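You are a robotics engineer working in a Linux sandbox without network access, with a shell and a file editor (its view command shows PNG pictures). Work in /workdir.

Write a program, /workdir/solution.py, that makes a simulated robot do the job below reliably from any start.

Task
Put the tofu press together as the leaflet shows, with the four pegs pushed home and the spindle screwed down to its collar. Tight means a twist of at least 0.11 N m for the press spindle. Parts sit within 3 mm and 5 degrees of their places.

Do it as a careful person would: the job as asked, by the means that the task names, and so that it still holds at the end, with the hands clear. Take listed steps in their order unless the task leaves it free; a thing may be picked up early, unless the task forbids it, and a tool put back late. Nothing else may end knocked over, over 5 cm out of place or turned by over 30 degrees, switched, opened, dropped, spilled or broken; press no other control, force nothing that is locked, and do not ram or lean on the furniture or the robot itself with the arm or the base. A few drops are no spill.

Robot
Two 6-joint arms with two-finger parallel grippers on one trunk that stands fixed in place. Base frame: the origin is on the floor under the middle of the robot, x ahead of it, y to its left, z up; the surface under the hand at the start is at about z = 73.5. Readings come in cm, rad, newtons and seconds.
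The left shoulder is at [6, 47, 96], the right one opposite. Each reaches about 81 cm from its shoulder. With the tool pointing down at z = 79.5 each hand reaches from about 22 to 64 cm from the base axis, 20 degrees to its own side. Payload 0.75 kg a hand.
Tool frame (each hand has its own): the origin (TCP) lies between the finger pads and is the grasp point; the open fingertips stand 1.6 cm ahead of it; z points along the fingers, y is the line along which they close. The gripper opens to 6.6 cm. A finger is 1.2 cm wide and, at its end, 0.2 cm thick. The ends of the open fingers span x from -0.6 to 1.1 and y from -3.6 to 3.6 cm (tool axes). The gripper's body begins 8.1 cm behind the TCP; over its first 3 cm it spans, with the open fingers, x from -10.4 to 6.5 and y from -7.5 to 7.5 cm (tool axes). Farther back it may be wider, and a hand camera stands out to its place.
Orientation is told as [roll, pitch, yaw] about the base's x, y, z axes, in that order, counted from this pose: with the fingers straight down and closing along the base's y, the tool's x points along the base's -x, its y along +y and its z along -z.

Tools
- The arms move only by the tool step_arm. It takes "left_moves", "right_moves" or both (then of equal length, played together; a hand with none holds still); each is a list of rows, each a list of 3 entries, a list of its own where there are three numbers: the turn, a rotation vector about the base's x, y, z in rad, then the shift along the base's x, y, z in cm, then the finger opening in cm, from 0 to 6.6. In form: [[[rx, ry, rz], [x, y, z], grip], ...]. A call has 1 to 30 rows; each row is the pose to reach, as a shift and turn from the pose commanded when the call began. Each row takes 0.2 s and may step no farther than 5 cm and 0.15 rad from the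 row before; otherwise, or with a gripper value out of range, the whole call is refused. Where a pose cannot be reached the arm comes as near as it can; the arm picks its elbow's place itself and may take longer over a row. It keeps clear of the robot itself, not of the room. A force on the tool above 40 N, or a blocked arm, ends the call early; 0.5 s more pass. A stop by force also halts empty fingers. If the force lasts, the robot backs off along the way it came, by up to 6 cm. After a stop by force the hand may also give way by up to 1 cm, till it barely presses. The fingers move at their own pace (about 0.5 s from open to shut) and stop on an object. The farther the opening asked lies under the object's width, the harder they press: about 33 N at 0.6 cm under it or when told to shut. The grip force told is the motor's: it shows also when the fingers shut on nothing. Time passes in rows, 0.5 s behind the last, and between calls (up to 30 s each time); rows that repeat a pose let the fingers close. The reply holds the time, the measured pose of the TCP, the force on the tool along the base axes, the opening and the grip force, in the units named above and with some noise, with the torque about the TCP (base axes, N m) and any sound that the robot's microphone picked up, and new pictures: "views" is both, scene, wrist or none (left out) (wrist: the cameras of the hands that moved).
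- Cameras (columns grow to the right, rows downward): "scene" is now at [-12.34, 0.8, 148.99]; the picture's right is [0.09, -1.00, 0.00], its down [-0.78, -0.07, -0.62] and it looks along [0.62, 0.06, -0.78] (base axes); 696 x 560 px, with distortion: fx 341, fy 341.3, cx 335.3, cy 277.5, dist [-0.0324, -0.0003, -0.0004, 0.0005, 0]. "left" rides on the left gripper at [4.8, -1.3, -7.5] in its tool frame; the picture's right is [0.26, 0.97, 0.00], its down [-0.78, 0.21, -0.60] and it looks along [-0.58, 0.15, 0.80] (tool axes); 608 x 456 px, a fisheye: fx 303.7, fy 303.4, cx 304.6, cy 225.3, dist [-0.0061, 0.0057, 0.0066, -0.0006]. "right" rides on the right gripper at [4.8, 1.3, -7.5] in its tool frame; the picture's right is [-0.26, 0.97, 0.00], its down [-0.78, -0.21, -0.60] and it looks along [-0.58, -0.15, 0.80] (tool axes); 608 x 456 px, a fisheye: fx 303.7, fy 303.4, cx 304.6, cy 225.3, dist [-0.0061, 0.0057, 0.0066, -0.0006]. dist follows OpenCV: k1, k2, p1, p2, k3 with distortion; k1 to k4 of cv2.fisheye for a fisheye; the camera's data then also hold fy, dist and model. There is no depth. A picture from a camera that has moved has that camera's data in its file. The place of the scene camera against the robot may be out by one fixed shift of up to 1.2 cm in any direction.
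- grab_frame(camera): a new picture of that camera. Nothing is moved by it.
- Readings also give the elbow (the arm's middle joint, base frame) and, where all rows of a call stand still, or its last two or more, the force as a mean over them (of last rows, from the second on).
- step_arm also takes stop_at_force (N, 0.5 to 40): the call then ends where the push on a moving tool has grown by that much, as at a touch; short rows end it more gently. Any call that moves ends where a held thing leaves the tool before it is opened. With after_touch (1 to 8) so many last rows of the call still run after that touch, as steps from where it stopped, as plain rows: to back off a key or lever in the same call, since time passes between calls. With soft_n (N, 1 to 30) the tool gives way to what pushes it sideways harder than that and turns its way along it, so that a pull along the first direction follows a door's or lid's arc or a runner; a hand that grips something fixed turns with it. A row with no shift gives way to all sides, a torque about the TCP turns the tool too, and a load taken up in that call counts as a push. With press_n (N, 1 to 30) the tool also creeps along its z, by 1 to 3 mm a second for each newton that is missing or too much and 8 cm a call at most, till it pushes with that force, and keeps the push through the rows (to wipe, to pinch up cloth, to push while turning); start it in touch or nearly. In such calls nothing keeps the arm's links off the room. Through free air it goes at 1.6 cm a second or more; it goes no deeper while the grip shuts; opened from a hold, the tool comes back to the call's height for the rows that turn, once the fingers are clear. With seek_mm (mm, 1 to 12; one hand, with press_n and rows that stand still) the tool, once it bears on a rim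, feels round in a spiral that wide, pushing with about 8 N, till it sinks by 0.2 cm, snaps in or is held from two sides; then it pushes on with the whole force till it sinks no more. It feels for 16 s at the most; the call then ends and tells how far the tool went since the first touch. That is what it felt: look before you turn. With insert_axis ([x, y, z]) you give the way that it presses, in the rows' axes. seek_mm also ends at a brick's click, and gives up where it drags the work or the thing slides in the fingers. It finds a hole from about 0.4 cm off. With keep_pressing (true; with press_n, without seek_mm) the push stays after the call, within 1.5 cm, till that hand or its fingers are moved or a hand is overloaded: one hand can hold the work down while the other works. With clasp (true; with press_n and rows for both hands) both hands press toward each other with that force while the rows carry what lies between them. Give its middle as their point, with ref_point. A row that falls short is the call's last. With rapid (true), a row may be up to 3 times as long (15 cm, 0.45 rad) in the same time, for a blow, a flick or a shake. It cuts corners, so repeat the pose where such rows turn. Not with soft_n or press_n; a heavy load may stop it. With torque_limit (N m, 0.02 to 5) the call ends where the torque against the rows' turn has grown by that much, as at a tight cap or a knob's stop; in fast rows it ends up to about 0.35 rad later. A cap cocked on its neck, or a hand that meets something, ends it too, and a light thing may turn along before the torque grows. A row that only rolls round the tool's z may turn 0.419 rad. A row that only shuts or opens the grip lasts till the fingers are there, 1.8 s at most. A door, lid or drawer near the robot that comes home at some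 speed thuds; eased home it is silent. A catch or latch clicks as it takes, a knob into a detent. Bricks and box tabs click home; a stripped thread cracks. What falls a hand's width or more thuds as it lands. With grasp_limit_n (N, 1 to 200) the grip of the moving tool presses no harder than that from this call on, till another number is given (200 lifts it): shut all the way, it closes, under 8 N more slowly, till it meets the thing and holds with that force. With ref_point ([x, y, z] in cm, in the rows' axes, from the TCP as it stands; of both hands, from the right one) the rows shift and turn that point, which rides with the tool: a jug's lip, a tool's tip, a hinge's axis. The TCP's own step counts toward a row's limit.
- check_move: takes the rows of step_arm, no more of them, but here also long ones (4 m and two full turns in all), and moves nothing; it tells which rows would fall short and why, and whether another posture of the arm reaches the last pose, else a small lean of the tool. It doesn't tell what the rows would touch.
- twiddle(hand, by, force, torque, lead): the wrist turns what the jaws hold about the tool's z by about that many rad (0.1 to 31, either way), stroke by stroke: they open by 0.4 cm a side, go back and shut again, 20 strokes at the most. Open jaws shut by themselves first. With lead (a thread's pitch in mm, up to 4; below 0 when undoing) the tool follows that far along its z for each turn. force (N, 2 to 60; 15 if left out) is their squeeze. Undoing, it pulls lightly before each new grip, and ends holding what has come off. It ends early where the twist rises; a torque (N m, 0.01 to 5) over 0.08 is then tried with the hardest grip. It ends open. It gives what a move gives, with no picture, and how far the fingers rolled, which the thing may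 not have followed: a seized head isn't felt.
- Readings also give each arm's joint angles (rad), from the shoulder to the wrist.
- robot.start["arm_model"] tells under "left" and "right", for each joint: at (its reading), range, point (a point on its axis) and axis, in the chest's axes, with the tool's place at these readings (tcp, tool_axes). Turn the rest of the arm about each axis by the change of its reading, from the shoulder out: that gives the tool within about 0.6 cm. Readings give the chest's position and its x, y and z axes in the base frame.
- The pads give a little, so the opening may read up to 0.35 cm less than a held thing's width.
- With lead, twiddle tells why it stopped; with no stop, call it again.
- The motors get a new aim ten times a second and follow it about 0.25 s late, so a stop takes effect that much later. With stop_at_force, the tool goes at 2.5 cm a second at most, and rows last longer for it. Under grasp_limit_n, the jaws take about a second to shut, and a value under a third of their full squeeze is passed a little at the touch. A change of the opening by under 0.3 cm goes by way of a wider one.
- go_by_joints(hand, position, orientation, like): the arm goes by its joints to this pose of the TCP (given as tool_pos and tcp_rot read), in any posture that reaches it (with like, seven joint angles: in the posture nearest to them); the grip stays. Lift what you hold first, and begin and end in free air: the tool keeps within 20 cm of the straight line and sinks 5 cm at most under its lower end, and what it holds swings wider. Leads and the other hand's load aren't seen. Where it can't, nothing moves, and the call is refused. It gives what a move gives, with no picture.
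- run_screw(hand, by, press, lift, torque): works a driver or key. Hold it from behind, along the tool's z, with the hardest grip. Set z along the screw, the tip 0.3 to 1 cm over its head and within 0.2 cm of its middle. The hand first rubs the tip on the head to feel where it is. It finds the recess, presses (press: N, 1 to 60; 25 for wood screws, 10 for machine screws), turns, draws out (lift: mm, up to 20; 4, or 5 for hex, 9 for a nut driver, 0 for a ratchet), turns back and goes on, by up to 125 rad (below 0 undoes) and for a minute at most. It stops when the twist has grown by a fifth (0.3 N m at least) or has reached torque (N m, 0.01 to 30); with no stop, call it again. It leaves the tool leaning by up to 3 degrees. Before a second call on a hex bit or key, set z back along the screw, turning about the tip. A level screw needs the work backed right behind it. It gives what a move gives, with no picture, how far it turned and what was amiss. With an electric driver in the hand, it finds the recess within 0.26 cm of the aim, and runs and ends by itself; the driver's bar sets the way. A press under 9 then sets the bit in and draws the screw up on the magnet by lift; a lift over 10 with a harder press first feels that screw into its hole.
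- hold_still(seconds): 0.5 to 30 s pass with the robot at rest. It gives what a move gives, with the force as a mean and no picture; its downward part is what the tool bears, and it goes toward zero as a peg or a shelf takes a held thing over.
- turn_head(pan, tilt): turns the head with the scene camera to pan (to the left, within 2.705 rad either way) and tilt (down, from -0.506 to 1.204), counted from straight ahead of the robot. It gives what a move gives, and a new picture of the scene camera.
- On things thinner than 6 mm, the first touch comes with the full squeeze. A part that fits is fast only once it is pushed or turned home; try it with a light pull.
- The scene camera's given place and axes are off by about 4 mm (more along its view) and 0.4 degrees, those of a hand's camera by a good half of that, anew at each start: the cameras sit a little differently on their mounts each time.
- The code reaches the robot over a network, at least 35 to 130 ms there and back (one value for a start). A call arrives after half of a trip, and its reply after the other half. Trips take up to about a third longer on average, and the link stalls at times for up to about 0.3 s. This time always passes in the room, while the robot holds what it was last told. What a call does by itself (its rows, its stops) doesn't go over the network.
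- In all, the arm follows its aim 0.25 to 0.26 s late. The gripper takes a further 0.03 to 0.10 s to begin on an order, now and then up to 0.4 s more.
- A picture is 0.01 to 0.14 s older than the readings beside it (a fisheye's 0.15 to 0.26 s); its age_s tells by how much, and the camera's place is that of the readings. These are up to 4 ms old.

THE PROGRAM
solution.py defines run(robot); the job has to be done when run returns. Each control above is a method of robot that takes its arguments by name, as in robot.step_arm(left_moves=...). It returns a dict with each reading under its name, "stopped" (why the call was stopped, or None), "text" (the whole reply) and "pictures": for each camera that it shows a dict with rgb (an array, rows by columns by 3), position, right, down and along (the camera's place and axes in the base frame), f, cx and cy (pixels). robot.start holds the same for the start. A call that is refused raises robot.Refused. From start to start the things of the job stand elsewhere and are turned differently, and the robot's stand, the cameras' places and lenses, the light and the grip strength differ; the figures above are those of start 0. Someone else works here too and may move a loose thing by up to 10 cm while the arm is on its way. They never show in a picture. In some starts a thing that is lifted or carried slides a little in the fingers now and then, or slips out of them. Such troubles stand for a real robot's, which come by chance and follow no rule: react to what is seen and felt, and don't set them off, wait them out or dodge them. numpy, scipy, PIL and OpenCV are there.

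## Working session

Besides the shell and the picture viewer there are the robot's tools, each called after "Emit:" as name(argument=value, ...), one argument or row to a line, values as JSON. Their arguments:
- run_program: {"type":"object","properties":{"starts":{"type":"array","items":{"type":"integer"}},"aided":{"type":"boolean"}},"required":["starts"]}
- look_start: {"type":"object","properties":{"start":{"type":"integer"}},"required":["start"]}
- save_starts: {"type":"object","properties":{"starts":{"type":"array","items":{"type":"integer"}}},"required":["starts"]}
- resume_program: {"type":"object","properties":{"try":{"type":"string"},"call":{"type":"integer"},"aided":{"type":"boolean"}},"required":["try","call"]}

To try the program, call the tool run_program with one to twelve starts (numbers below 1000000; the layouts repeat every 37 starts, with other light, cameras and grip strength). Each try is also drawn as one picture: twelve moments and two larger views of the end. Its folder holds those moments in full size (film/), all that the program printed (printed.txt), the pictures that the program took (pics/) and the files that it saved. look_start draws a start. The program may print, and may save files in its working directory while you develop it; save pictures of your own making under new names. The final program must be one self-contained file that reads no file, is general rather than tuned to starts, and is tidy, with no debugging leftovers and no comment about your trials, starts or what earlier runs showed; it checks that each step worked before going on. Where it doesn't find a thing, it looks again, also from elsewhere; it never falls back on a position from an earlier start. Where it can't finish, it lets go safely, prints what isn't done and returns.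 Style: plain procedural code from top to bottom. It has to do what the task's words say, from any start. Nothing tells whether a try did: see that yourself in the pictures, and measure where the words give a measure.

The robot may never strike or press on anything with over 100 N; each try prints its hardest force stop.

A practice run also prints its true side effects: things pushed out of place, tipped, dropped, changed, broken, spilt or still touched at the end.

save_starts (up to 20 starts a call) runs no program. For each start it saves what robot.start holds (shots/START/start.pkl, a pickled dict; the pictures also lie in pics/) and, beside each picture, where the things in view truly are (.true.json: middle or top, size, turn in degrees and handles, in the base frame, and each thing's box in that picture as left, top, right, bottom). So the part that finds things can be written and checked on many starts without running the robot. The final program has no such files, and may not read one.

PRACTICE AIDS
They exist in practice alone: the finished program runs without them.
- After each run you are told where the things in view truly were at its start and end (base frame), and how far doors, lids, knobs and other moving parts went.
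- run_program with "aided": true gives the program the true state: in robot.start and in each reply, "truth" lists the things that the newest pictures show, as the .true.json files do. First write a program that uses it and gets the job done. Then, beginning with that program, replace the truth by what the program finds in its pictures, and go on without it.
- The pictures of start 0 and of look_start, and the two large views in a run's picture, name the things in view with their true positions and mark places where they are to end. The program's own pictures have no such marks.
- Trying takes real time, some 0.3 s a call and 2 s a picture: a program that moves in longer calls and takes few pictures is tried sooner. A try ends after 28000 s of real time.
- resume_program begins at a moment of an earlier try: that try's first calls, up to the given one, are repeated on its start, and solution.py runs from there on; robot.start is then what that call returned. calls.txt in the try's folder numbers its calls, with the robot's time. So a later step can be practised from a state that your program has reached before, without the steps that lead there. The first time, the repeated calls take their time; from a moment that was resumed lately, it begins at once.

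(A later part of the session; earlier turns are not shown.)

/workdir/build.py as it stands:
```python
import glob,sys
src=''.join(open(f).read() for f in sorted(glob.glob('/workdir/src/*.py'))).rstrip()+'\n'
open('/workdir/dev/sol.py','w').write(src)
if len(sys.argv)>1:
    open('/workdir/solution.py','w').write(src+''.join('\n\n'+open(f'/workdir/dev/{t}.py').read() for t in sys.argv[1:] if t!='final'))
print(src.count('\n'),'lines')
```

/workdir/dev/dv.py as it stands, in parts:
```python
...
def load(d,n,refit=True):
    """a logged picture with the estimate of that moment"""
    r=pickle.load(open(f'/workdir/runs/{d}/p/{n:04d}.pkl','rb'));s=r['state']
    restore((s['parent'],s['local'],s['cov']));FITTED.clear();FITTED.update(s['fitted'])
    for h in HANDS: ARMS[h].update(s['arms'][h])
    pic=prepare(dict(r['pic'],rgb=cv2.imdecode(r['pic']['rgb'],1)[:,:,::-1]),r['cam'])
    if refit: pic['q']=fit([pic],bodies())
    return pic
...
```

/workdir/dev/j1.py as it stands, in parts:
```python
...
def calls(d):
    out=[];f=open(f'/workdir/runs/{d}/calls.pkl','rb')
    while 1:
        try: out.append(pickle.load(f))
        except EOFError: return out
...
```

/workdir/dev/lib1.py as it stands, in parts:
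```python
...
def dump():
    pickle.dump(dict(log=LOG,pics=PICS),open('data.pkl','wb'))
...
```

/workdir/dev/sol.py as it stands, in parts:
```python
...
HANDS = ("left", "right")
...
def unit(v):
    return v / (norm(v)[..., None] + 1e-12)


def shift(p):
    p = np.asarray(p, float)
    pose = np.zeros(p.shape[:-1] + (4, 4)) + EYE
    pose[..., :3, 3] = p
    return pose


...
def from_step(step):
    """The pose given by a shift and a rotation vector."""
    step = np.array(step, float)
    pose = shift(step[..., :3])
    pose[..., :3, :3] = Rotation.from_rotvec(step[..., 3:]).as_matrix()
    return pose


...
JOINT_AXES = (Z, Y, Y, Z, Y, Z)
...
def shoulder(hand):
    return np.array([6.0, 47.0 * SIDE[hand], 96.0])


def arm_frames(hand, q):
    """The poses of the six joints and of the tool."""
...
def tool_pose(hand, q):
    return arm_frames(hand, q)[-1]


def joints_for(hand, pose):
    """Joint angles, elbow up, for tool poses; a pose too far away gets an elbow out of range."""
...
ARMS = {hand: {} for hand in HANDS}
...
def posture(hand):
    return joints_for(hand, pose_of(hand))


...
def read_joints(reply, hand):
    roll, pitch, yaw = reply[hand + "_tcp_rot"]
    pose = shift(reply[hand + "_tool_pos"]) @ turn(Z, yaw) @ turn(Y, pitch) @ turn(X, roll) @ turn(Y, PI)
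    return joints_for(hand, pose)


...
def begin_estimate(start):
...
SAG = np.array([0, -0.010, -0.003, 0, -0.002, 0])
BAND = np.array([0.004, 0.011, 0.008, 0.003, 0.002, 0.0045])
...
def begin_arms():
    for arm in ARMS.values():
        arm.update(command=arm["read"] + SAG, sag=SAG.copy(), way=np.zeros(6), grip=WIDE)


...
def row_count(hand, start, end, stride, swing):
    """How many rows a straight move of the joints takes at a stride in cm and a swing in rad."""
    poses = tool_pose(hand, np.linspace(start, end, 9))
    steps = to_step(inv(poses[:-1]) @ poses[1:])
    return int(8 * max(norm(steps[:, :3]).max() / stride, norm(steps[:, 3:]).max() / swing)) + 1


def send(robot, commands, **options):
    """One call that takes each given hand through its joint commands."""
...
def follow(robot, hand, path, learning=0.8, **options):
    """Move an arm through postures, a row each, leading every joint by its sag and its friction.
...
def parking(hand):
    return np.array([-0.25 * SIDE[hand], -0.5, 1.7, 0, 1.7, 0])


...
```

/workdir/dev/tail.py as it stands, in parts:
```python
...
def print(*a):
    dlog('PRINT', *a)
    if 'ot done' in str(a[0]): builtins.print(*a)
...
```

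```bash
/workdir/dev/lg 009_start77 138 225
```

```text
 138 170.8 LOOK lr 0.2s bed:542/0.72 slat 1:317/0.80 slat 2:377/0.76 peg 3:14/0.54 bed [-8.52 -0.01 89.98] mis[0.06 -0.02 0.04][-0. -0. -0.5]
 138 170.8 JOB fit_part far long side
 139 177.5 reach_for.travel l n28 e[0.32 -0.36 -0.26] F[14.0,-0.3,-3.7] w3.28
 141 178.2 LOOK l 0.1s mat:14/0.54 long side 1:67/0.72 long side 2:38/0.80 bed [-8.51 -0.01 89.98] 
 142 179.5 reach_for.settle l n3 e[-0.12 -0.09 0.29] F[2.2,-0.3,3.9] w3.28
 143 180.7 reach_for.settle l n3 e[-0.13 0.02 -0.01] F[2.5,-0.9,3.1] w3.28
 144 181.6 reach_for.glide l n2 e[0.01 -0.02 0.01] F[2.0,0.7,3.6] w3.28
 146 182.4 LOOK l 0.1s long side 1:64/0.71 long side 2:27/0.67 bed [-8.51 -0.01 89.98] 
 147 183.4 reach_for.glide l n2 e[0.05 0.03 0.04] F[2.0,1.0,3.0] w3.28
 148 184.4 GRIP left long side 1 w 1.01 1.1 at [0.49 -0. 5.06] z [-0.34 0. -0.94] tilt 18 off [0.05 -0. 0.01 0. 0. 0.]
 149 185.7 get_clear.glide l n4 e[-0.05 -0.08 -0.19] F[-0.7,-1.0,-6.8] w0.98
 150 190.6 fit_part.travel l n19 e[-0.1 0. -0.3] F[-16.4,12.0,0.2] mis[0.08 0.12 2.69][0.3 -0.9 0.1]
 151 195.8 watch.travel r n21 e[0.57 0.41 0.58] F[1.1,1.8,4.2] mis[-0.04 0.09 2.69][0.3 -0.8 0.1]
 154 196.6 REGAIN long side 1 False
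 154 196.6 REGAIN block False
 154 196.6 LOOK lr 1.2s bed:422/0.70 long side 1:195/0.38 block:48/0.15 bed [-8.51 -0.01 89.94] mis[0.1 0.17 2.43][0.6 -1.3 0.2]
 155 199.1 line_up.settle l n3 e[0.39 -0.08 1.27] F[7.1,-4.9,13.5] mis[-0.17 -0.48 2.34][-0.9 1.1 0.6]
 156 200.2 line_up.settle l n3 e[0.48 -0.09 1.19] F[-5.0,4.5,16.9] mis[-0.14 -0.56 2.25][-0.9 0.6 0.3]
 157 201.4 line_up.settle l n3 e[0.46 -0.12 1.06] F[5.4,-2.0,19.7] mis[-0.2 -0.57 2.12][-1.2 0.9 0.5]
 158 202.6 line_up.settle l n3 e[0.33 -0.14 1.03] F[-3.9,3.8,21.0] mis[-0.2 -0.39 2.09][-0.6 0.6 0.1]
 161 203.3 REGAIN long side 1 False
 161 203.3 REGAIN block False
 161 203.3 LOOK lr 1.3s bed:393/0.72 long side 1:184/0.34 block:50/0.16 bed [-8.51 -0.02 89.91] mis[0.03 -0.38 1.99][-0.6 -1.1 0.1]
 162 205.8 line_up.settle l n3 e[0.23 -0.04 0.89] F[0.0,1.3,22.7] mis[-0.11 -0.28 1.95][-0.5 0.8 -0.1]
 163 207.0 line_up.settle l n3 e[0.16 -0.13 0.43] F[3.4,-0.8,24.2] mis[-0.17 -0.22 1.49][-0.6 0.5 0.4]
 164 208.3 line_up.settle l n3 e[0.05 -0.15 0.26] F[7.1,-3.7,22.2] mis[-0.16 -0.1 1.31][-0.5 0.1 0.1]
 165 209.5 line_up.settle l n3 e[-0.02 -0.14 0.04] F[2.9,0.0,23.0] mis[-0.16 0.01 1.09][-0.1 0.3 -0.1]
 168 210.2 REGAIN block False
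 168 210.2 LOOK lr 0.8s bed:409/0.74 long side 1:175/0.64 block:42/0.18 bed [-8.51 -0.02 89.9] mis[0. 0.13 0.72][0.3 -0.4 -0.5]
 169 212.3 line_up.settle l n3 e[-0.1 -0.07 -0.41] F[9.4,-4.9,21.2] mis[-0.03 0.09 0.64][-0.1 -0.4 0.1]
 170 213.4 line_up.settle l n3 e[-0.37 0.05 -0.48] F[5.5,-1.4,20.3] mis[0.11 0.46 0.56][0.9 -0.7 -0.3]
 171 214.6 line_up.settle l n3 e[-0.36 0.01 -0.52] F[3.0,-0.4,18.5] mis[0.05 0.46 0.53][1. -0.5 -0.4]
 172 215.7 line_up.settle l n3 e[-0.35 -0.01 -0.51] F[4.2,-2.7,16.2] mis[0.01 0.4 0.54][0.5 -0.3 -0.4]
 175 216.5 REGAIN block False
 175 216.5 LOOK lr 0.8s bed:396/0.69 long side 1:170/0.68 block:38/0.13 bed [-8.51 -0.02 89.83] mis[0.01 0.44 0.69][0.9 0.2 -0.3]
 176 218.3 push_in.glide l n2 e[-0.13 -0.06 0.47] F[-13.2,11.8,21.7] mis[-0.09 0.17 0.52][0.4 0.3 -0.1]
 179 219.1 REGAIN block False
 179 219.1 LOOK lr 0.8s bed:386/0.71 long side 1:159/0.58 block:42/0.14 bed [-8.5 -0.03 89.87] mis[-0.1 0.12 0.56][0.5 0.9 -0.5]
 180 220.7 place.glide l n1 e[-0.32 -0.03 -1.09] F[-5.7,5.0,2.9] mis[0.05 0.36 0.6][0.4 -0.9 -0.7]
 183 221.5 REGAIN block False
 183 221.5 LOOK lr 0.8s bed:379/0.72 long side 1:170/0.72 block:40/0.16 bed [-8.51 -0.03 89.87] mis[-0.05 0.35 0.74][-0.1 0. -0.7]
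 184 223.6 line_up.settle l n3 e[-0.34 0.08 -0.35] F[-8.1,5.9,18.8] mis[0.11 0.39 0.7][0.6 -0.6 -0.4]
 185 224.7 line_up.settle l n3 e[-0.02 -0.05 -0.37] F[-0.2,0.8,17.5] mis[-0.07 0.04 0.68][0.3 -0.1 -0.3]
 186 225.9 line_up.settle l n3 e[-0.05 -0.07 -0.39] F[0.1,-0.5,15.9] mis[-0.07 0.05 0.66][0.1 -0.3 -0.1]
 187 227.0 line_up.settle l n3 e[-0.05 -0.07 -0.42] F[-1.3,1.6,14.9] mis[-0.1 0.05 0.63][0.1 0.1 -0.]
 190 227.8 REGAIN block False
 190 227.8 LOOK lr 0.8s bed:384/0.73 long side 1:170/0.65 block:41/0.16 bed [-8.51 -0.04 89.87] mis[-0.1 0.09 0.64][0.4 0.6 -0.1]
 191 229.8 line_up.settle l n3 e[-0.21 0.02 -0.41] F[-1.0,1.0,12.9] mis[0.05 0.21 0.64][0.1 -0.6 -0.2]
 192 231.1 line_up.settle l n3 e[-0.23 0.04 -0.43] F[2.0,-2.2,12.2] mis[0.01 0.25 0.62][0.3 0.2 -0.1]
 193 232.3 line_up.settle l n3 e[-0.12 0.17 -0.41] F[-3.8,2.3,9.2] mis[0.2 0.12 0.64][0.2 -0.5 0.2]
 194 233.4 line_up.settle l n3 e[-0.02 0.12 -0.41] F[8.5,-6.7,8.8] mis[0.11 0.02 0.64][0.2 -0.1 -0.]
 197 234.3 REGAIN block False
 197 234.3 LOOK lr 0.8s bed:377/0.73 long side 1:170/0.71 block:41/0.18 bed [-8.51 -0.04 89.86] mis[0.19 0.06 0.73][0. 0.1 0.1]
 198 236.3 line_up.settle l n3 e[-0.05 0.16 -0.35] F[6.5,-4.5,9.0] mis[0.16 0.06 0.7][0.2 -0.3 0.3]
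 199 237.5 line_up.settle l n3 e[-0.11 0.07 -0.34] F[2.5,-1.2,4.5] mis[0.08 0.11 0.71][0.1 -0.3 0.]
 200 238.8 line_up.settle l n3 e[0.04 0.1 -0.57] F[2.9,-3.9,2.6] mis[0.12 -0.04 0.48][0.1 -0.5 -0.2]
 201 240.0 line_up.settle l n3 e[-0.01 -0.01 -0.26] F[2.8,-1.5,4.9] mis[-0.03 0.01 0.79][0.1 -0. -0.1]
 204 240.7 REGAIN block False
 204 240.7 LOOK lr 0.8s bed:379/0.73 long side 1:184/0.68 block:42/0.20 bed [-8.52 -0.03 89.96] mis[-0.04 0.04 0.84][-0.1 0.9 -0.3]
 205 242.5 push_in.glide l n2 e[0.15 -0.03 0.59] F[-14.8,12.6,6.4] mis[-0.08 -0.18 0.64][-0.2 0.4 -0.2]
 208 243.3 REGAIN block False
 208 243.3 LOOK lr 0.8s bed:364/0.75 long side 1:177/0.72 block:42/0.16 bed [-8.52 -0.02 90.07] mis[-0.05 -0.18 0.73][-0.3 -0. -0.4]
 209 244.9 place.glide l n1 e[-0.16 0.24 -0.9] F[4.8,-3.8,-5.1] mis[0.32 0.24 0.8][0.9 -0.8 -0.1]
 212 245.7 REGAIN block False
 212 245.7 LOOK lr 0.8s bed:375/0.73 long side 1:173/0.70 block:37/0.19 bed [-8.53 -0.02 90.02] mis[0.22 0.14 0.82][0.6 -0.1 0.2]
 213 247.7 line_up.settle l n3 e[-0.14 0.04 -0.25] F[-9.0,6.4,4.2] mis[0.12 0.17 0.8][0.4 -0.5 -0.2]
 214 248.9 line_up.settle l n3 e[0.2 0.13 -0.06] F[2.6,-1.6,3.5] mis[0.16 -0.21 0.99][-0.1 0.2 0.1]
 215 250.0 line_up.settle l n3 e[0.18 0.04 -0.14] F[-1.8,-0.6,2.2] mis[0.07 -0.19 0.91][-0. 0.2 0.1]
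 216 251.2 line_up.settle l n3 e[0.04 -0.1 0.04] F[2.3,-2.3,3.5] mis[-0.06 -0.07 1.09][-0.3 0. 0.1]
 219 251.9 REGAIN block False
 219 251.9 LOOK lr 0.8s bed:379/0.72 long side 1:170/0.72 block:39/0.20 bed [-8.54 -0.03 89.98] mis[0.02 0.11 1.04][0.2 0.2 0.]
 220 253.9 line_up.settle l n3 e[-0.15 -0.17 0.04] F[3.0,-3.2,3.1] mis[-0.13 0.12 1.09][-0.2 0. -0.]
 221 255.2 line_up.settle l n3 e[0.11 0.12 0.01] F[0.2,-0.4,2.7] mis[0.15 -0.11 1.06][0. 0.1 -0.1]
 222 256.4 line_up.settle l n3 e[-0.22 0.09 -0.47] F[13.4,-11.2,4.2] mis[0.13 0.23 0.58][0.3 -0. 0.2]
 223 257.7 line_up.settle l n3 e[-0.13 0.25 -0.29] F[-8.7,5.6,1.6] mis[0.29 0.14 0.76][0.3 -0. 0.]
```

```bash
cd /workdir/dev; cat j1.py; cat exp1.py; cat > k1.py <<'EOF'
from j1 import calls
from dv import *
np.set_printoptions(precision=0,suppress=True,formatter=dict(float=lambda v:'%4.0f'%v))
def show(run,h,a,b):
    C=calls(run);prev=None
    for c in C:
        if a<=c['n']<=b and h+'_moves' in c['kw']:
            A=c['arms'][h];T0=tool_pose(h,A['command']);Q=[]
            for r,s,g in c['kw'][h+'_moves']:
                T=shift(T0[:3,3]+s);T[:3,:3]=Rotation.from_rotvec(r).as_matrix()@T0[:3,:3];Q.append(joints_for(h,T))
            rd=read_joints(c['r'],h)
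            print(c['n'],len(Q),'run',1e3*(Q[-1]-Q[0]),'moved',1e3*(rd-A['read']),'cmd-read',1e3*(Q[-1]-rd),np.array(c['r'][h+'_force']))
    print(rd*1e3)
if __name__=='__main__': show(sys.argv[1],sys.argv[2],int(sys.argv[3]),int(sys.argv[4]))
EOF
python k1.py 009_start44 right 45 104
```

```text
from dv import *
def calls(d):
    out=[];f=open(f'/workdir/runs/{d}/calls.pkl','rb')
    while 1:
        try: out.append(pickle.load(f))
        except EOFError: return out
def series(d,h):
    R=[]
    for c in calls(d):
        if c['k']!='step_arm' or h+'_moves' not in c['kw']: continue
        a=c['arms'][h];T0=tool_pose(h,a['command']);cs=[]
        for r,s,g in c['kw'][h+'_moves']:
            T=shift(T0[:3,3]+s);T[:3,:3]=Rotation.from_rotvec(r).as_matrix()@T0[:3,:3];cs.append(joints_for(h,T))
        q=read_joints(c['r'],h);fr=arm_frames(h,q)
        F=np.array(c['r'][h+'_force']);M=np.array(c['r'][h+'_ft_torque'])
        tau=np.array([f[:3,ax]@(np.cross((fr[6][:3,3]-f[:3,3])/100,F)+M) for f,ax in zip(fr,JOINT_AXES)])
        R.append(dict(n=c['n'],c0=a['command'],cs=np.array(cs),q0=a['read'],q=q,tau=tau,who=c['who'],stop=c['r']['stopped'],sag=a['sag'],band=a['band'],ja=c['r'][h+'_joint angles']))
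    return R
if __name__=='__main__':
    R=series('007_start2','right')
    np.set_printoptions(precision=1,suppress=True,linewidth=200,formatter={'float':lambda x:f'{x:6.1f}'})
    for r in R:
        if 45<r['n']<100 or 108<r['n']<130: print(r['n'],r['who'][:4],'dc',(r['cs'][-1]-r['c0'])[:3]*1e3,'dq',(r['q']-r['q0'])[:3]*1e3,'e',(r['cs'][-1]-r['q'])*1e3,'tau',-r['tau'][:3])
def run(robot):
    import pickle,time
    begin_estimate(robot.start); begin_arms()
    Q={'left':np.array([-0.75,0.45,0.85,0.4,1.2,0.3]),'right':np.array([0.5,-0.1,1.6,-0.4,1.2,0.3])}
    for h in HANDS: follow(robot,h,[posture(h)-[0,.2,0,0,0,0],Q[h]])
    out=[]
    def go(tag,d,rows=1,rep=0,**kw):
        mv={};c={}
        for h in HANDS:
            cs=ARMS[h]['command']+np.outer(np.r_[np.arange(1,rows+1)/rows,np.ones(rep)],d); mv[h+'_moves']=rows_for(h,cs); ARMS[h]['command']=cs[-1]
            if not np.any(d): mv[h+'_moves']=[[[0,0,0],[0,0,0],6.6]]*len(cs)
        t=time.time(); r=robot.hold_still(seconds=.5) if tag=='hold' else robot.step_arm(**mv,**kw)
        out.append((tag,{h:ARMS[h]['command'].copy() for h in HANDS},{k:v for k,v in r.items() if k!='pictures'},time.time()-t)); pickle.dump(out,open('exp.pkl','wb'))
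    d=np.array([1,-1,1,1,1,1])*1e-3; z=d*0
    s=1
    for tag,kw in (('creep1',{}),('creep1r',dict(rep=2)),('creep4',dict(rows=4)),('stopf',dict(stop_at_force=40)),('torq',dict(torque_limit=5)),('soft',dict(soft_n=30))):
        go('pre',s*40*d,3)
        for k in range(12): go(tag,s*8*d,**kw)
        if tag=='creep1':
            for k in range(2): go('hold',z)
            for k in range(6): go('rest',z)
            for k in range(6): go('tiny',d*.05)
        s=-s
    for k in range(12): go('big',(-1)**k*50*d)
    for k in range(12): go('big4',(-1)**k*50*d,4)
45 3 run [ -11   13   25   21  -11  -30] moved [  -7   27  -28   30   15  -35] cmd-read [  -8  -11   10   32    5  -35] [   1    1    2]
46 3 run [ -15   35    9   27  -11  -39] moved [  -2    5    1    9    4  -16] cmd-read [  -7  -22   17   32    1  -35] [   3    3    2]
47 3 run [ -15   35   17   27  -11  -39] moved [   0  -16   28   13   -7  -19] cmd-read [  -6  -13   -6   20    5  -18] [   4    4    1]
48 3 run [ -15   35   25   27  -11  -39] moved [   1   -2   -1    1   -1   -1] cmd-read [  -6   -9  -12   14    8  -11] [   2    2    2]
49 1 run [   0    0    0    0    0    0] moved [   0   -1   -1   -7    1    6] cmd-read [  -2  -20  -19   18    9  -12] [  -2   -2   -2]
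52 3 run [ -15   34   25   27  -11  -39] moved [   1   -0  -12  -21    1   25] cmd-read [  -7  -12   -2   25    4  -21] [   3    3    3]
53 1 run [   0    0    0    0    0    0] moved [   0   -0   -3    1    2   -1] cmd-read [  -3  -23   -7   21    4  -16] [ -10   -9    0]
56 3 run [ -15   34   26   27  -11  -39] moved [   0   -2   -7  -21   -6   18] cmd-read [  -7   -4   -7   22   10  -16] [   3    2    2]
57 3 run [ -15   34   26   27  -11  -39] moved [   3   27  -39  -22   14   43] cmd-read [ -10  -23   28   42    0  -55] [ -13  -12    4]
58 3 run [ -15   34   10   27   -7  -30] moved [  -5  -12   22   20   -7  -37] cmd-read [  -8  -23   26   34    2  -40] [   2    3    1]
59 3 run [ -15   34   10   27  -11  -39] moved [  -0  -12   17   -1   -1   -6] cmd-read [  -7  -13   13   33    2  -33] [  -3   -1    3]
60 1 run [   0    0    0    0    0    0] moved [  -2    5    2   10   -5   -9] cmd-read [  -1  -29    3   20    9  -20] [  14   13   -2]
63 3 run [   3   12   -3    8    4  -11] moved [   0    4    0   20   -1  -27] cmd-read [   4   -3   -4   26   10  -28] [  -9   -9    6]
64 1 run [   0    0    0    0    0    0] moved [   0    3   -4    2    2   -1] cmd-read [  -1  -17    8   22    6  -22] [   4    3    2]
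67 1 run [   0    0    0    0    0    0] moved [   0  -14   21   -4   -2   17] cmd-read [   3  -40    0   25   10  -22] [  -2   -3   -5]
68 1 run [   0    0    0    0    0    0] moved [  -0    1   -8   -1    2    1] cmd-read [  -1  -29    1   29    6  -27] [  -0   -3   -1]
71 3 run [ -15   35   25   27  -11  -39] moved [   3   -6   33   45   -4  -45] cmd-read [  -7   -3  -22   -3    5   -1] [  11   12    1]
72 3 run [ -15   13   25   27  -11  -39] moved [  -1   17  -46  -52    6   39] cmd-read [  -5   -7  -11   16    1   -8] [   3    3    2]
73 3 run [ -15   35   25   27  -11  -39] moved [   5    1   -3   -5   -8   20] cmd-read [  -9   -9   -5   29    8  -28] [  -8   -8    3]
74 3 run [ -15   35   17   27  -11  -39] moved [   0    2    5   26    2  -21] cmd-read [ -10  -12   -7   10    8  -15] [  11   11    2]
75 1 run [   0    0    0    0    0    0] moved [  -0    1   -2   -2    2    0] cmd-read [  -6  -24  -13    9    8  -11] [   6    8   -2]
78 3 run [ -15   34   25   27  -11  -39] moved [  -2   -1    1  -26   -0   11] cmd-read [  -9  -13  -10   19    7  -13] [   3    3    2]
79 3 run [ -15   34   25   27  -11  -39] moved [  -0   -2    4    4   -1    2] cmd-read [  -9  -15  -15   16    9  -13] [   8    7   -1]
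80 3 run [ -15   34   25   27  -11  -39] moved [   0   -1  -16   -9    5    8] cmd-read [  -9  -15   -1   25    5  -21] [ -14  -12    2]
81 3 run [ -15   34    9   27  -11  -39] moved [  -2    2    7   -1    1    1] cmd-read [  -7  -17   -4   28    2  -24] [   7    7   -2]
82 1 run [   0    0    0    0    0    0] moved [   1   -2    6   10   -6  -10] cmd-read [  -3  -26  -18   16   10   -9] [  -4   -5   -3]
85 3 run [ -15   34   26   28  -11  -40] moved [   2   -3  -12  -25   -1   28] cmd-read [  -7  -15    1   24    4  -25] [   4    4    1]
86 3 run [ -15   34   26   28  -11  -40] moved [  -1   -2    9   -7   -4   -4] cmd-read [  -5  -13   -1   31    7  -27] [   6    6    1]
87 3 run [ -15   34   26   28  -11  -40] moved [   3   -0    5   14    7  -13] cmd-read [  -6  -11   -7   22    2  -15] [   3    3    2]
88 3 run [ -15   34   26   28  -11  -40] moved [   2    4   -9  -12   -5   20] cmd-read [  -9  -13   -1   31    5  -30] [  -6   -5    2]
89 1 run [   0    0    0    0    0    0] moved [  -1   -1   -8    1   -2   -3] cmd-read [  -4  -23   -2   27    9  -22] [ -10   -8   -0]
92 4 run [  -6    9   16   23   -0  -31] moved [  -3    4   15   34    3  -37] cmd-read [  -6   -5    5   25    3  -28] [   3    4    3]
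93 1 run [   0    0    0    0    0    0] moved [  -1   -3    8    8   -1   -6] cmd-read [  -1  -13  -11   13    4  -17] [  13   13   -1]
96 1 run [   0    0    0    0    0    0] moved [   1  -15    4  -43   -3   43] cmd-read [  -2  -29  -39   13   14   -0] [   2    1   -6]
97 1 run [   0    0    0    0    0    0] moved [   0   -0   -4    3    2    1] cmd-read [  -2  -18  -28   12   11   -6] [   8    9   -3]
100 3 run [ -15   12   26   28  -11  -40] moved [  -0   12  -16    1    6   -4] cmd-read [  -6  -11    1   27    1  -24] [   2    2    2]
101 3 run [ -15   34   26   28  -11  -40] moved [   2    2    5    1   -2    2] cmd-read [  -8  -12   -1   25    1  -26] [   7    7   -1]
102 3 run [ -15   34   26   28  -11  -40] moved [  -3  -19   27   11   -5  -23] cmd-read [  -6    7  -28   12    5   -3] [   4    2    2]
103 3 run [ -15   12   26   28  -11  -40] moved [   3   10  -14  -14    3   23] cmd-read [  -9    4  -26   20    4  -18] [ -13  -12    4]
104 1 run [   0    0    0    0    0    0] moved [  -1    4   -9   -1   -2    0] cmd-read [  -4  -11  -25   19    8  -14] [  -4   -4    0]
[ 773 1075  685 1459  783 1534]
```

```bash
cd /workdir/dev; cat > k2.py <<'EOF'
from dv import *
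np.set_printoptions(precision=0,suppress=True,formatter=dict(float=lambda v:'%5.1f'%v))
E=pickle.load(open('/workdir/runs/008_start2/exp.pkl','rb'))
def tau(r,h):
    q=read_joints(r,h);fr=arm_frames(h,q);F=np.array(r[h+'_force']);M=np.array(r[h+'_ft_torque'])
    return -np.array([f[:3,ax]@(np.cross((fr[6][:3,3]-f[:3,3])/100,F)+M) for f,ax in zip(fr,JOINT_AXES)])
if __name__=='__main__':
  h='left'
  for tag in ('creep1','hold','rest','tiny','creep1r','creep4','big','big4'):
    R=[(c[h]-read_joints(r,h),tau(r,h)) for t,c,r,_ in E if t==tag]
    print(tag,'e3',np.array([1e3*a[2] for a,b in R]));print(' '*len(tag),'t3',np.array([b[2] for a,b in R]));print(' '*len(tag),'t2',np.array([b[1] for a,b in R]))
EOF
python k2.py
```

```text
creep1 e3 [ 17.0  17.5  21.3  13.8  11.7  18.9  16.2  21.1  10.9  18.6  11.8  11.1]
       t3 [  4.1   2.6   0.0   3.0   3.8   3.7   3.4   3.1   0.5   2.1   3.6   3.4]
       t2 [  1.4  -0.4  -1.4   0.5   0.9   0.7  -0.0   0.4  -1.6  -0.4   0.4   0.6]
hold e3 [  9.8  10.5]
     t3 [  3.5   2.9]
     t2 [  0.7  -0.1]
rest e3 [ 10.1  12.4  11.4  11.0  11.2  13.2]
     t3 [  2.8   3.2   2.8   2.5   2.3   2.4]
     t2 [ -0.0   0.6   0.2   0.2  -0.2   0.1]
tiny e3 [ 12.8  13.2  12.8  12.8  12.4  10.8]
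     t3 [  2.2   1.9   1.8   1.7   2.1   1.9]
     t2 [ -0.0   0.2   0.0  -0.1   0.3   0.2]
creep1r e3 [  6.7   2.2   2.8  -2.4   4.3   6.0   6.4   8.1  -1.1  -0.7   7.2  -1.9]
        t3 [ -0.4  -2.8  -4.2  -2.6  -3.9  -2.9  -4.2  -3.7  -0.9  -4.1  -2.0  -3.6]
        t2 [  0.7  -0.6  -1.9  -0.8  -1.6  -0.5  -1.9  -1.2   0.9  -1.8  -0.9  -1.5]
creep4 e3 [  9.0   5.5  17.3  17.7  16.5  16.6   7.1  16.3  16.8  17.5  11.0  18.6]
       t3 [  4.1   3.9   2.4   4.2   3.7   3.8   3.8   0.8   3.3   3.3   1.6   3.6]
       t2 [  0.9   0.5  -0.2   1.4   0.6   0.9   0.7  -0.7   0.3   0.0  -0.5   0.6]
big e3 [  2.8   0.5   5.4  -5.3  12.2  -1.2 -11.1  -3.6   7.8 -20.4  -3.7 -27.2]
    t3 [  3.4  -3.2   3.4  -2.1   3.9  -4.0   1.9  -3.6   3.8  -4.0   3.8  -3.7]
    t2 [  0.2  -0.9   0.3  -0.4   1.0  -1.8  -0.4  -1.2   0.5  -1.8   0.7  -1.1]
big4 e3 [  8.0  -2.7  10.6   1.7  15.2  -3.1  11.6  -0.8  15.0  -3.0   5.9   0.6]
     t3 [  2.9  -3.9   3.8  -4.3   3.9  -3.8   3.8  -4.1   3.8  -4.3   4.2  -3.7]
     t2 [  0.5  -1.7   0.7  -2.4   0.9  -1.2   0.4  -1.9   0.6  -2.1   1.2  -1.3]
```

```bash
cd /workdir/dev; cat > k3.py <<'EOF'
from j1 import calls
from dv import *
np.set_printoptions(precision=0,suppress=True,formatter=dict(float=lambda v:'%5.1f'%v))
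def show(run,h,a,b):
    C=calls(run);prev=None
    for c in C:
        if a<=c['n']<=b and h+'_moves' in c['kw'] and len(c['kw'][h+'_moves'])==3:
            A=c['arms'][h];T0=tool_pose(h,A['command']);Q=[]
            for r,s,g in c['kw'][h+'_moves']:
                T=shift(T0[:3,3]+s);T[:3,:3]=Rotation.from_rotvec(r).as_matrix()@T0[:3,:3];Q.append(T)
            R=tool_pose(h,read_joints(c['r'],h))
            print(c['n'],'pos',10*(Q[-1]-R)[:3,3],'rot',1e3*Rotation.from_matrix(Q[-1][:3,:3]@R[:3,:3].T).as_rotvec(),'F',np.array(c['r'][h+'_force']),'last',10*(Q[-1]-Q[-2])[:3,3],'dt %.2f'%(c['r']['t']-prev))
        prev=c['r'].get('t',prev)
if __name__=='__main__': show(sys.argv[1],sys.argv[2],int(sys.argv[3]),int(sys.argv[4]))
EOF
python k3.py 009_start44 right 45 104; cat >> k2.py <<'EOF'
  for h in HANDS:
   for tag in ('creep4','big','big4'):
    R=[(tool_pose(h,c[h]),tool_pose(h,read_joints(r,h))) for t,c,r,_ in E if t==tag]
    D=np.array([np.r_[10*(a-b)[:3,3],1e3*Rotation.from_matrix(a[:3,:3]@b[:3,:3].T).as_rotvec()] for a,b in R])
    print(h,tag,D[::2].std(0),D[1::2].std(0))
EOF
python k2.py | tail -6
```

```text
45 pos [  3.8  -3.3   8.5] rot [ 24.3 -12.4  -3.4] F [  0.6   0.9   2.5] last [  7.7  -5.5 -17.0] dt 1.30
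46 pos [  3.3  -3.0  12.8] rot [ 26.1 -15.9  -6.2] F [  2.8   2.7   2.4] last [ 11.4  -5.9 -25.1] dt 1.20
47 pos [  3.4  -1.6  14.8] rot [ 27.8 -16.7  -1.9] F [  4.1   4.1   1.4] last [ 11.1  -6.2 -28.6] dt 1.10
48 pos [  3.3  -1.5  14.2] rot [ 26.1 -15.0   0.3] F [  1.8   1.7   2.0] last [ 10.7  -6.5 -32.1] dt 1.40
52 pos [  3.6  -2.0  12.9] rot [ 27.6 -13.2  -3.3] F [  3.0   3.1   3.1] last [ 10.7  -6.5 -32.0] dt 1.40
56 pos [  3.0  -1.9   8.9] rot [ 23.9  -6.8   1.7] F [  2.8   2.2   2.3] last [ 10.6  -6.5 -32.0] dt 1.40
57 pos [  4.8  -4.9  10.7] rot [ 27.5 -22.0  -6.9] F [-12.6 -12.3   3.7] last [ 10.4  -6.6 -32.0] dt 1.10
58 pos [  2.9  -3.9   9.9] rot [ 21.8 -13.6  -4.6] F [  2.1   2.7   1.3] last [ 10.5  -5.8 -25.0] dt 1.20
59 pos [  3.2  -2.8   8.8] rot [ 24.3  -9.9  -4.8] F [ -3.4  -1.4   3.3] last [ 11.3  -5.8 -25.1] dt 1.10
63 pos [ -3.4   2.4   7.8] rot [ 24.4 -13.0  12.9] F [ -8.7  -9.0   5.9] last [ -0.8   0.8  -3.0] dt 1.40
71 pos [  5.0  -1.7  11.2] rot [ 15.6 -20.9  -1.6] F [ 11.1  11.6   0.8] last [ 10.6  -6.7 -32.1] dt 1.40
72 pos [  3.9  -1.1  11.9] rot [ 23.9  -9.3  -5.5] F [  2.6   2.9   1.5] last [ 10.2  -7.0 -16.1] dt 1.10
73 pos [  4.5  -2.6  12.8] rot [ 30.8 -16.7  -1.5] F [ -8.5  -7.7   2.6] last [ 10.6  -6.5 -32.1] dt 1.20
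74 pos [  5.0  -3.4  13.5] rot [ 21.3 -20.1  -1.3] F [ 10.6  11.1   1.5] last [ 11.1  -6.2 -28.6] dt 1.10
78 pos [  4.7  -2.4  16.5] rot [ 29.6 -15.7  -2.7] F [  2.7   2.6   1.9] last [ 10.6  -6.5 -32.0] dt 1.40
79 pos [  4.6  -2.2  19.5] rot [ 32.8 -21.5  -0.5] F [  7.7   7.1  -0.7] last [ 10.7  -6.4 -32.0] dt 1.10
80 pos [  4.8  -3.1  14.9] rot [ 29.2 -14.8  -5.0] F [-13.9 -11.9   1.9] last [ 10.8  -6.3 -32.0] dt 1.20
81 pos [  4.2  -1.9  17.9] rot [ 34.8 -19.2  -5.0] F [  6.6   7.2  -1.5] last [ 11.5  -5.7 -25.1] dt 1.20
85 pos [  3.5  -2.3  13.7] rot [ 26.9 -17.6  -2.5] F [  4.1   4.1   0.9] last [ 10.6  -6.4 -32.0] dt 1.40
86 pos [  1.8  -1.0  14.0] rot [ 32.1 -13.0   1.7] F [  5.8   6.3   0.6] last [ 10.5  -6.5 -32.0] dt 1.10
87 pos [  4.0  -1.5  13.8] rot [ 27.9 -11.9  -5.7] F [  2.9   2.9   1.8] last [ 10.5  -6.5 -32.0] dt 1.20
88 pos [  4.5  -2.6  14.3] rot [ 32.3 -16.8  -3.1] F [ -6.4  -5.2   2.2] last [ 10.5  -6.5 -32.0] dt 1.20
100 pos [  3.8  -2.1  11.1] rot [ 25.9 -12.1  -5.3] F [  1.5   1.5   1.9] last [ 10.1  -7.0 -16.1] dt 1.40
101 pos [  5.0  -2.6  12.3] rot [ 26.3 -17.2  -6.9] F [  6.7   6.6  -0.7] last [ 10.4  -6.6 -32.1] dt 1.20
102 pos [  4.9  -0.5   9.2] rot [ 24.1  -9.7  -3.0] F [  3.7   1.6   1.8] last [ 10.4  -6.6 -32.1] dt 1.30
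103 pos [  6.7  -1.5  11.3] rot [ 30.1 -19.0  -5.6] F [-13.0 -12.5   3.8] last [ 10.0  -7.0 -16.1] dt 1.10
left creep4 [  0.4   0.7   1.0   2.4   3.2   1.3] [  0.4   0.3   1.2   2.5   3.0   1.5]
left big [  0.7   0.9   0.6   1.9   1.6   0.3] [  0.5   0.7   0.9   1.8   1.9   1.6]
left big4 [  0.4   0.6   0.1   1.9   1.4   1.6] [  0.4   0.4   0.3   1.9   1.0   1.0]
right creep4 [  0.3   0.3   0.7   1.6   3.3   1.5] [  0.4   0.6   0.5   1.8   2.9   2.0]
right big [  0.7   0.8   1.1   1.9   1.6   2.9] [  0.4   0.8   0.2   1.1   2.2   2.8]
right big4 [  0.4   0.5   0.4   1.2   1.4   1.2] [  0.4   0.5   0.4   2.3   1.2   2.6]
```

```bash
cd /workdir; cat > dev/exp2.py <<'EOF'
def run(robot):
    import pickle,os
    S=int(os.getcwd().split('start')[-1])//37
    begin_estimate(robot.start); begin_arms()
    Q={'left':np.array([-0.25,0.6,0.8,0.3,1.4,0.3]),'right':np.array([0.35,0.85,0.69,1.46,0.78,1.53])}
    for h in HANDS: follow(robot,h,[posture(h)-[0,.2,0,0,0,0],parking(h),Q[h]])
    out=[]
    def go(tag,paths,**kw):
        C={}
        for h in HANDS:
            a=ARMS[h];last=a['read'];way=np.zeros(6);cs=[]
            for w in paths[h]:
                m=np.abs(w-last)>.0012;way=np.where(m,np.sign(w-last),way);last=np.where(m,w,last);cs.append(w+SAG+BAND*way)
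            if row_count(h,a['command'],cs[0],4.9,.145)>1: cs[0]=(cs[0]+a['command'])/2
            C[h]=np.array(cs)
        try: r=send(robot,C,**kw)
        except robot.Refused as e: out.append(('refused',str(e)));return
        out.append((tag,{h:paths[h][-1] for h in HANDS},{k:v for k,v in r.items() if k!='pictures'})); pickle.dump(out,open('exp.pkl','wb'))
    def stage(h,k,dz,rad,least=.005):
        T=tool_pose(h,Q[h]);tip=T[:3,3]-[0,0,6];w=T[:3,3]-20*T[:3,2];r=unit(w-shoulder(h));ax=np.cross(w-tip,r);om=ax*rad/(ax@ax+60)
        f=lambda k:joints_for(h,shift(tip+[0,0,dz*k])@from_step(np.r_[0,0,0,-k*om])@shift(-tip)@T)
        if k<=0: return f(k)
        d=f(0)-f(1);return f(0)-k*np.copysign(np.maximum(np.abs(d),least),d+1e-5)
    V={0:[('V0',[1,1,0],[-.33,-.66,-1],1,0,{}),('V1',[2,2,1,0],[-1],1,.3,{})],
       1:[('V2',[2,2,1,0],[-1],1,.55,{}),('V3',[2,2,1.9,1,0],[-.5,-1],1,.55,{})],
       2:[('V4',[2,2,1,0],[-1],1,-.3,{}),('V5',[2,2,1,0],[-1],.5,.55,{})],
       3:[('V6',[2,2,1,0],[-1],.7,.4,dict(stop_at_force=40))],
       4:[('V8',[2,2,1,0,0,0],[-1,-1,-1],.7,.55,{}),('V9',[1,1,0],[-1],.7,.55,{})]}[S]
    for tag,a,b,dz,rad,kw in V:
        for i in range(16):
            go(tag+'h',{h:[stage(h,k,dz,rad) for k in a] for h in HANDS},**kw)
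            go(tag+'i',{h:[stage(h,k,dz,rad) for k in b] for h in HANDS},**kw)
    if S==3:
        for step in (.01,.03,.08,.2):
            go('pre',{h:[stage(h,k,.7,.4) for k in (2,2,1,0)] for h in HANDS})
            for i in range(12):
                C={h:(ARMS[h]['command']+step*(stage(h,0,.7,.4)-stage(h,1,.7,.4)))[None] for h in HANDS};r=send(robot,C)
                out.append(('inch%g'%step,{h:C[h][0] for h in HANDS},{k:v for k,v in r.items() if k!='pictures'}))
    pickle.dump(out,open('exp.pkl','wb'))
EOF
python build.py exp2
```

```text
1793 lines
```

Emit:
run_program(
  starts=[6,43,80,117,154],
  aided=true,
)

```text
start 6: the program ran to its end; ended at 88 s after 66 calls; force stops 0; side effects: none; picture: runs/010_start6/film.png
truly, at the start (base frame, cm): press bed middle [48.0, 2.5, 77.5], turned -90.0 degrees; long mould side middle [46.0, 43.5, 78.0], turned 0.0 degrees; short mould side middle [46.0, 34.5, 78.0], turned 0.0 degrees; drain slat middle [51.8, -37.6, 75.5], turned -14.0 degrees; press upright middle [65.8, -41.2, 83.5], turned 72.0 degrees; long mould side middle [46.0, 39.0, 78.0], turned 0.0 degrees; short mould side middle [46.0, 30.0, 78.0], turned 0.0 degrees; drain slat middle [37.7, -37.9, 75.5], turned -92.0 degrees; press upright middle [52.4, -20.3, 83.5], turned 113.0 degrees; locking peg middle [34.7, -17.5, 76.4], turned -90.0 degrees; locking peg middle [34.7, -22.5, 76.4], turned -90.0 degrees; locking peg middle [34.7, -27.5, 76.4], turned -90.0 degrees; locking peg middle [34.7, -32.5, 76.4], turned -90.0 degrees; press lid middle [33.8, 2.5, 77.3], turned -90.0 degrees; round pressure block middle [61.4, -30.4, 76.7], turned -42.0 degrees; press beam middle [46.0, 23.0, 75.8], turned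 0.0 degrees
truly, at the end (base frame, cm): press bed middle [48.0, 2.5, 77.5], turned -90.0 degrees; long mould side middle [46.0, 43.5, 78.0], turned 0.0 degrees; short mould side middle [46.0, 34.5, 78.0], turned 0.0 degrees; drain slat middle [51.8, -37.6, 75.5], turned -14.0 degrees; press upright middle [65.8, -41.2, 83.5], turned 72.0 degrees; long mould side middle [46.0, 39.0, 78.0], turned 0.0 degrees; short mould side middle [46.0, 30.0, 78.0], turned 0.0 degrees; drain slat middle [37.7, -37.9, 75.5], turned -92.0 degrees; press upright middle [52.4, -20.3, 83.5], turned 113.0 degrees; locking peg middle [34.7, -17.5, 76.4], turned -90.0 degrees; locking peg middle [34.7, -22.5, 76.4], turned -90.0 degrees; locking peg middle [34.7, -27.5, 76.4], turned -90.0 degrees; locking peg middle [34.7, -32.5, 76.4], turned -90.0 degrees; press lid middle [33.8, 2.5, 77.3], turned -90.0 degrees; round pressure block middle [61.4, -30.4, 76.7], turned -42.0 degrees; press beam middle [46.0, 23.0, 75.8], turned 0.0 degrees

start 43: the program ran to its end; ended at 92 s after 67 calls; force stops 0; side effects: none; picture: runs/010_start43/film.png
truly, at the start (base frame, cm): press bed middle [48.0, 2.5, 77.5], turned -90.0 degrees; long mould side middle [46.0, 43.5, 78.0], turned 0.0 degrees; short mould side middle [46.0, 34.5, 78.0], turned 0.0 degrees; drain slat middle [51.8, -37.6, 75.5], turned -14.0 degrees; press upright middle [65.8, -41.2, 83.5], turned 72.0 degrees; long mould side middle [46.0, 39.0, 78.0], turned 0.0 degrees; short mould side middle [46.0, 30.0, 78.0], turned 0.0 degrees; drain slat middle [37.7, -37.9, 75.5], turned -92.0 degrees; press upright middle [52.4, -20.3, 83.5], turned 113.0 degrees; locking peg middle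 [34.7, -17.5, 76.4], turned -90.0 degrees; locking peg middle [34.7, -22.5, 76.4], turned -90.0 degrees; locking peg middle [34.7, -27.5, 76.4], turned -90.0 degrees; locking peg middle [34.7, -32.5, 76.4], turned -90.0 degrees; press lid middle [33.8, 2.5, 77.3], turned -90.0 degrees; round pressure block middle [61.4, -30.4, 76.7], turned -42.0 degrees; press beam middle [46.0, 23.0, 75.8], turned 0.0 degrees
truly, at the end (base frame, cm): press bed middle [48.0, 2.5, 77.5], turned -90.0 degrees; long mould side middle [46.0, 43.5, 78.0], turned 0.0 degrees; short mould side middle [46.0, 34.5, 78.0], turned 0.0 degrees; drain slat middle [51.8, -37.6, 75.5], turned -14.0 degrees; press upright middle [65.8, -41.2, 83.5], turned 72.0 degrees; long mould side middle [46.0, 39.0, 78.0], turned 0.0 degrees; short mould side middle [46.0, 30.0, 78.0], turned 0.0 degrees; drain slat middle [37.7, -37.9, 75.5], turned -92.0 degrees; press upright middle [52.4, -20.3, 83.5], turned 113.0 degrees; locking peg middle [34.7, -17.5, 76.4], turned -90.0 degrees; locking peg middle [34.7, -22.5, 76.4], turned -90.0 degrees; locking peg middle [34.7, -27.5, 76.4], turned -90.0 degrees; locking peg middle [34.7, -32.5, 76.4], turned -90.0 degrees; press lid middle [33.8, 2.5, 77.3], turned -90.0 degrees; round pressure block middle [61.4, -30.4, 76.7], turned -42.0 degrees; press beam middle [46.0, 23.0, 75.8], turned 0.0 degrees

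start 80: the program ran to its end; ended at 83 s after 66 calls; force stops 0; side effects: none; picture: runs/010_start80/film.png
truly, at the start (base frame, cm): press bed middle [48.0, 2.5, 77.5], turned -90.0 degrees; long mould side middle [46.0, 43.5, 78.0], turned 0.0 degrees; short mould side middle [46.0, 34.5, 78.0], turned 0.0 degrees; drain slat middle [51.8, -37.6, 75.5], turned -14.0 degrees; press upright middle [65.8, -41.2, 83.5], turned 72.0 degrees; long mould side middle [46.0, 39.0, 78.0], turned 0.0 degrees; short mould side middle [46.0, 30.0, 78.0], turned 0.0 degrees; drain slat middle [37.7, -37.9, 75.5], turned -92.0 degrees; press upright middle [52.4, -20.3, 83.5], turned 113.0 degrees; locking peg middle [34.7, -17.5, 76.4], turned -90.0 degrees; locking peg middle [34.7, -22.5, 76.4], turned -90.0 degrees; locking peg middle [34.7, -27.5, 76.4], turned -90.0 degrees; locking peg middle [34.7, -32.5, 76.4], turned -90.0 degrees; press lid middle [33.8, 2.5, 77.3], turned -90.0 degrees; round pressure block middle [61.4, -30.4, 76.7], turned -42.0 degrees; press beam middle [46.0, 23.0, 75.8], turned 0.0 degrees
truly, at the end (base frame, cm): press bed middle [48.0, 2.5, 77.5], turned -90.0 degrees; long mould side middle [46.0, 43.5, 78.0], turned 0.0 degrees; short mould side middle [46.0, 34.5, 78.0], turned 0.0 degrees; drain slat middle [51.8, -37.6, 75.5], turned -14.0 degrees; press upright middle [65.8, -41.2, 83.5], turned 72.0 degrees; long mould side middle [46.0, 39.0, 78.0], turned 0.0 degrees; short mould side middle [46.0, 30.0, 78.0], turned 0.0 degrees; drain slat middle [37.7, -37.9, 75.5], turned -92.0 degrees; press upright middle [52.4, -20.3, 83.5], turned 113.0 degrees; locking peg middle [34.7, -17.5,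 76.4], turned -90.0 degrees; locking peg middle [34.7, -22.5, 76.4], turned -90.0 degrees; locking peg middle [34.7, -27.5, 76.4], turned -90.0 degrees; locking peg middle [34.7, -32.5, 76.4], turned -90.0 degrees; press lid middle [33.8, 2.5, 77.3], turned -90.0 degrees; round pressure block middle [61.4, -30.4, 76.7], turned -42.0 degrees; press beam middle [46.0, 23.0, 75.8], turned 0.0 degrees

start 117: the program ran to its end; ended at 125 s after 86 calls; force stops 0; side effects: none; picture: runs/010_start117/film.png
truly, at the start (base frame, cm): press bed middle [48.0, 2.5, 77.5], turned -90.0 degrees; long mould side middle [46.0, 43.5, 78.0], turned 0.0 degrees; short mould side middle [46.0, 34.5, 78.0], turned 0.0 degrees; drain slat middle [51.8, -37.6, 75.5], turned -14.0 degrees; press upright middle [65.8, -41.2, 83.5], turned 72.0 degrees; long mould side middle [46.0, 39.0, 78.0], turned 0.0 degrees; short mould side middle [46.0, 30.0, 78.0], turned 0.0 degrees; drain slat middle [37.7, -37.9, 75.5], turned -92.0 degrees; press upright middle [52.4, -20.3, 83.5], turned 113.0 degrees; locking peg middle [34.7, -17.5, 76.4], turned -90.0 degrees; locking peg middle [34.7, -22.5, 76.4], turned -90.0 degrees; locking peg middle [34.7, -27.5, 76.4], turned -90.0 degrees; locking peg middle [34.7, -32.5, 76.4], turned -90.0 degrees; press lid middle [33.8, 2.5, 77.3], turned -90.0 degrees; round pressure block middle [61.4, -30.4, 76.7], turned -42.0 degrees; press beam middle [46.0, 23.0, 75.8], turned 0.0 degrees
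truly, at the end (base frame, cm): press bed middle [48.0, 2.5, 77.5], turned -90.0 degrees; long mould side middle [46.0, 43.5, 78.0], turned 0.0 degrees; short mould side middle [46.0, 34.5, 78.0], turned 0.0 degrees; drain slat middle [51.8, -37.6, 75.5], turned -14.0 degrees; press upright middle [65.8, -41.2, 83.5], turned 72.0 degrees; long mould side middle [46.0, 39.0, 78.0], turned 0.0 degrees; short mould side middle [46.0, 30.0, 78.0], turned 0.0 degrees; drain slat middle [37.7, -37.9, 75.5], turned -92.0 degrees; press upright middle [52.4, -20.3, 83.5], turned 113.0 degrees; locking peg middle [34.7, -17.5, 76.4], turned -90.0 degrees; locking peg middle [34.7, -22.5, 76.4], turned -90.0 degrees; locking peg middle [34.7, -27.5, 76.4], turned -90.0 degrees; locking peg middle [34.7, -32.5, 76.4], turned -90.0 degrees; press lid middle [33.8, 2.5, 77.3], turned -90.0 degrees; round pressure block middle [61.4, -30.4, 76.7], turned -42.0 degrees; press beam middle [46.0, 23.0, 75.8], turned 0.0 degrees

start 154: the program ran to its end; ended at 92 s after 66 calls; force stops 0; side effects: none; picture: runs/010_start154/film.png
truly, at the start (base frame, cm): press bed middle [48.0, 2.5, 77.5], turned -90.0 degrees; long mould side middle [46.0, 43.5, 78.0], turned 0.0 degrees; short mould side middle [46.0, 34.5, 78.0], turned 0.0 degrees; drain slat middle [51.8, -37.6, 75.5], turned -14.0 degrees; press upright middle [65.8, -41.2, 83.5], turned 72.0 degrees; long mould side middle [46.0, 39.0, 78.0], turned 0.0 degrees; short mould side middle [46.0, 30.0, 78.0], turned 0.0 degrees; drain slat middle [37.7, -37.9, 75.5], turned -92.0 degrees; press upright middle [52.4, -20.3, 83.5], turned 113.0 degrees; locking peg middle [34.7, -17.5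, 76.4], turned -90.0 degrees; locking peg middle [34.7, -22.5, 76.4], turned -90.0 degrees; locking peg middle [34.7, -27.5, 76.4], turned -90.0 degrees; locking peg middle [34.7, -32.5, 76.4], turned -90.0 degrees; press lid middle [33.8, 2.5, 77.3], turned -90.0 degrees; round pressure block middle [61.4, -30.4, 76.7], turned -42.0 degrees; press beam middle [46.0, 23.0, 75.8], turned 0.0 degrees
truly, at the end (base frame, cm): press bed middle [48.0, 2.5, 77.5], turned -90.0 degrees; long mould side middle [46.0, 43.5, 78.0], turned 0.0 degrees; short mould side middle [46.0, 34.5, 78.0], turned 0.0 degrees; drain slat middle [51.8, -37.6, 75.5], turned -14.0 degrees; press upright middle [65.8, -41.2, 83.5], turned 72.0 degrees; long mould side middle [46.0, 39.0, 78.0], turned 0.0 degrees; short mould side middle [46.0, 30.0, 78.0], turned 0.0 degrees; drain slat middle [37.7, -37.9, 75.5], turned -92.0 degrees; press upright middle [52.4, -20.3, 83.5], turned 113.0 degrees; locking peg middle [34.7, -17.5, 76.4], turned -90.0 degrees; locking peg middle [34.7, -22.5, 76.4], turned -90.0 degrees; locking peg middle [34.7, -27.5, 76.4], turned -90.0 degrees; locking peg middle [34.7, -32.5, 76.4], turned -90.0 degrees; press lid middle [33.8, 2.5, 77.3], turned -90.0 degrees; round pressure block middle [61.4, -30.4, 76.7], turned -42.0 degrees; press beam middle [46.0, 23.0, 75.8], turned 0.0 degrees
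```

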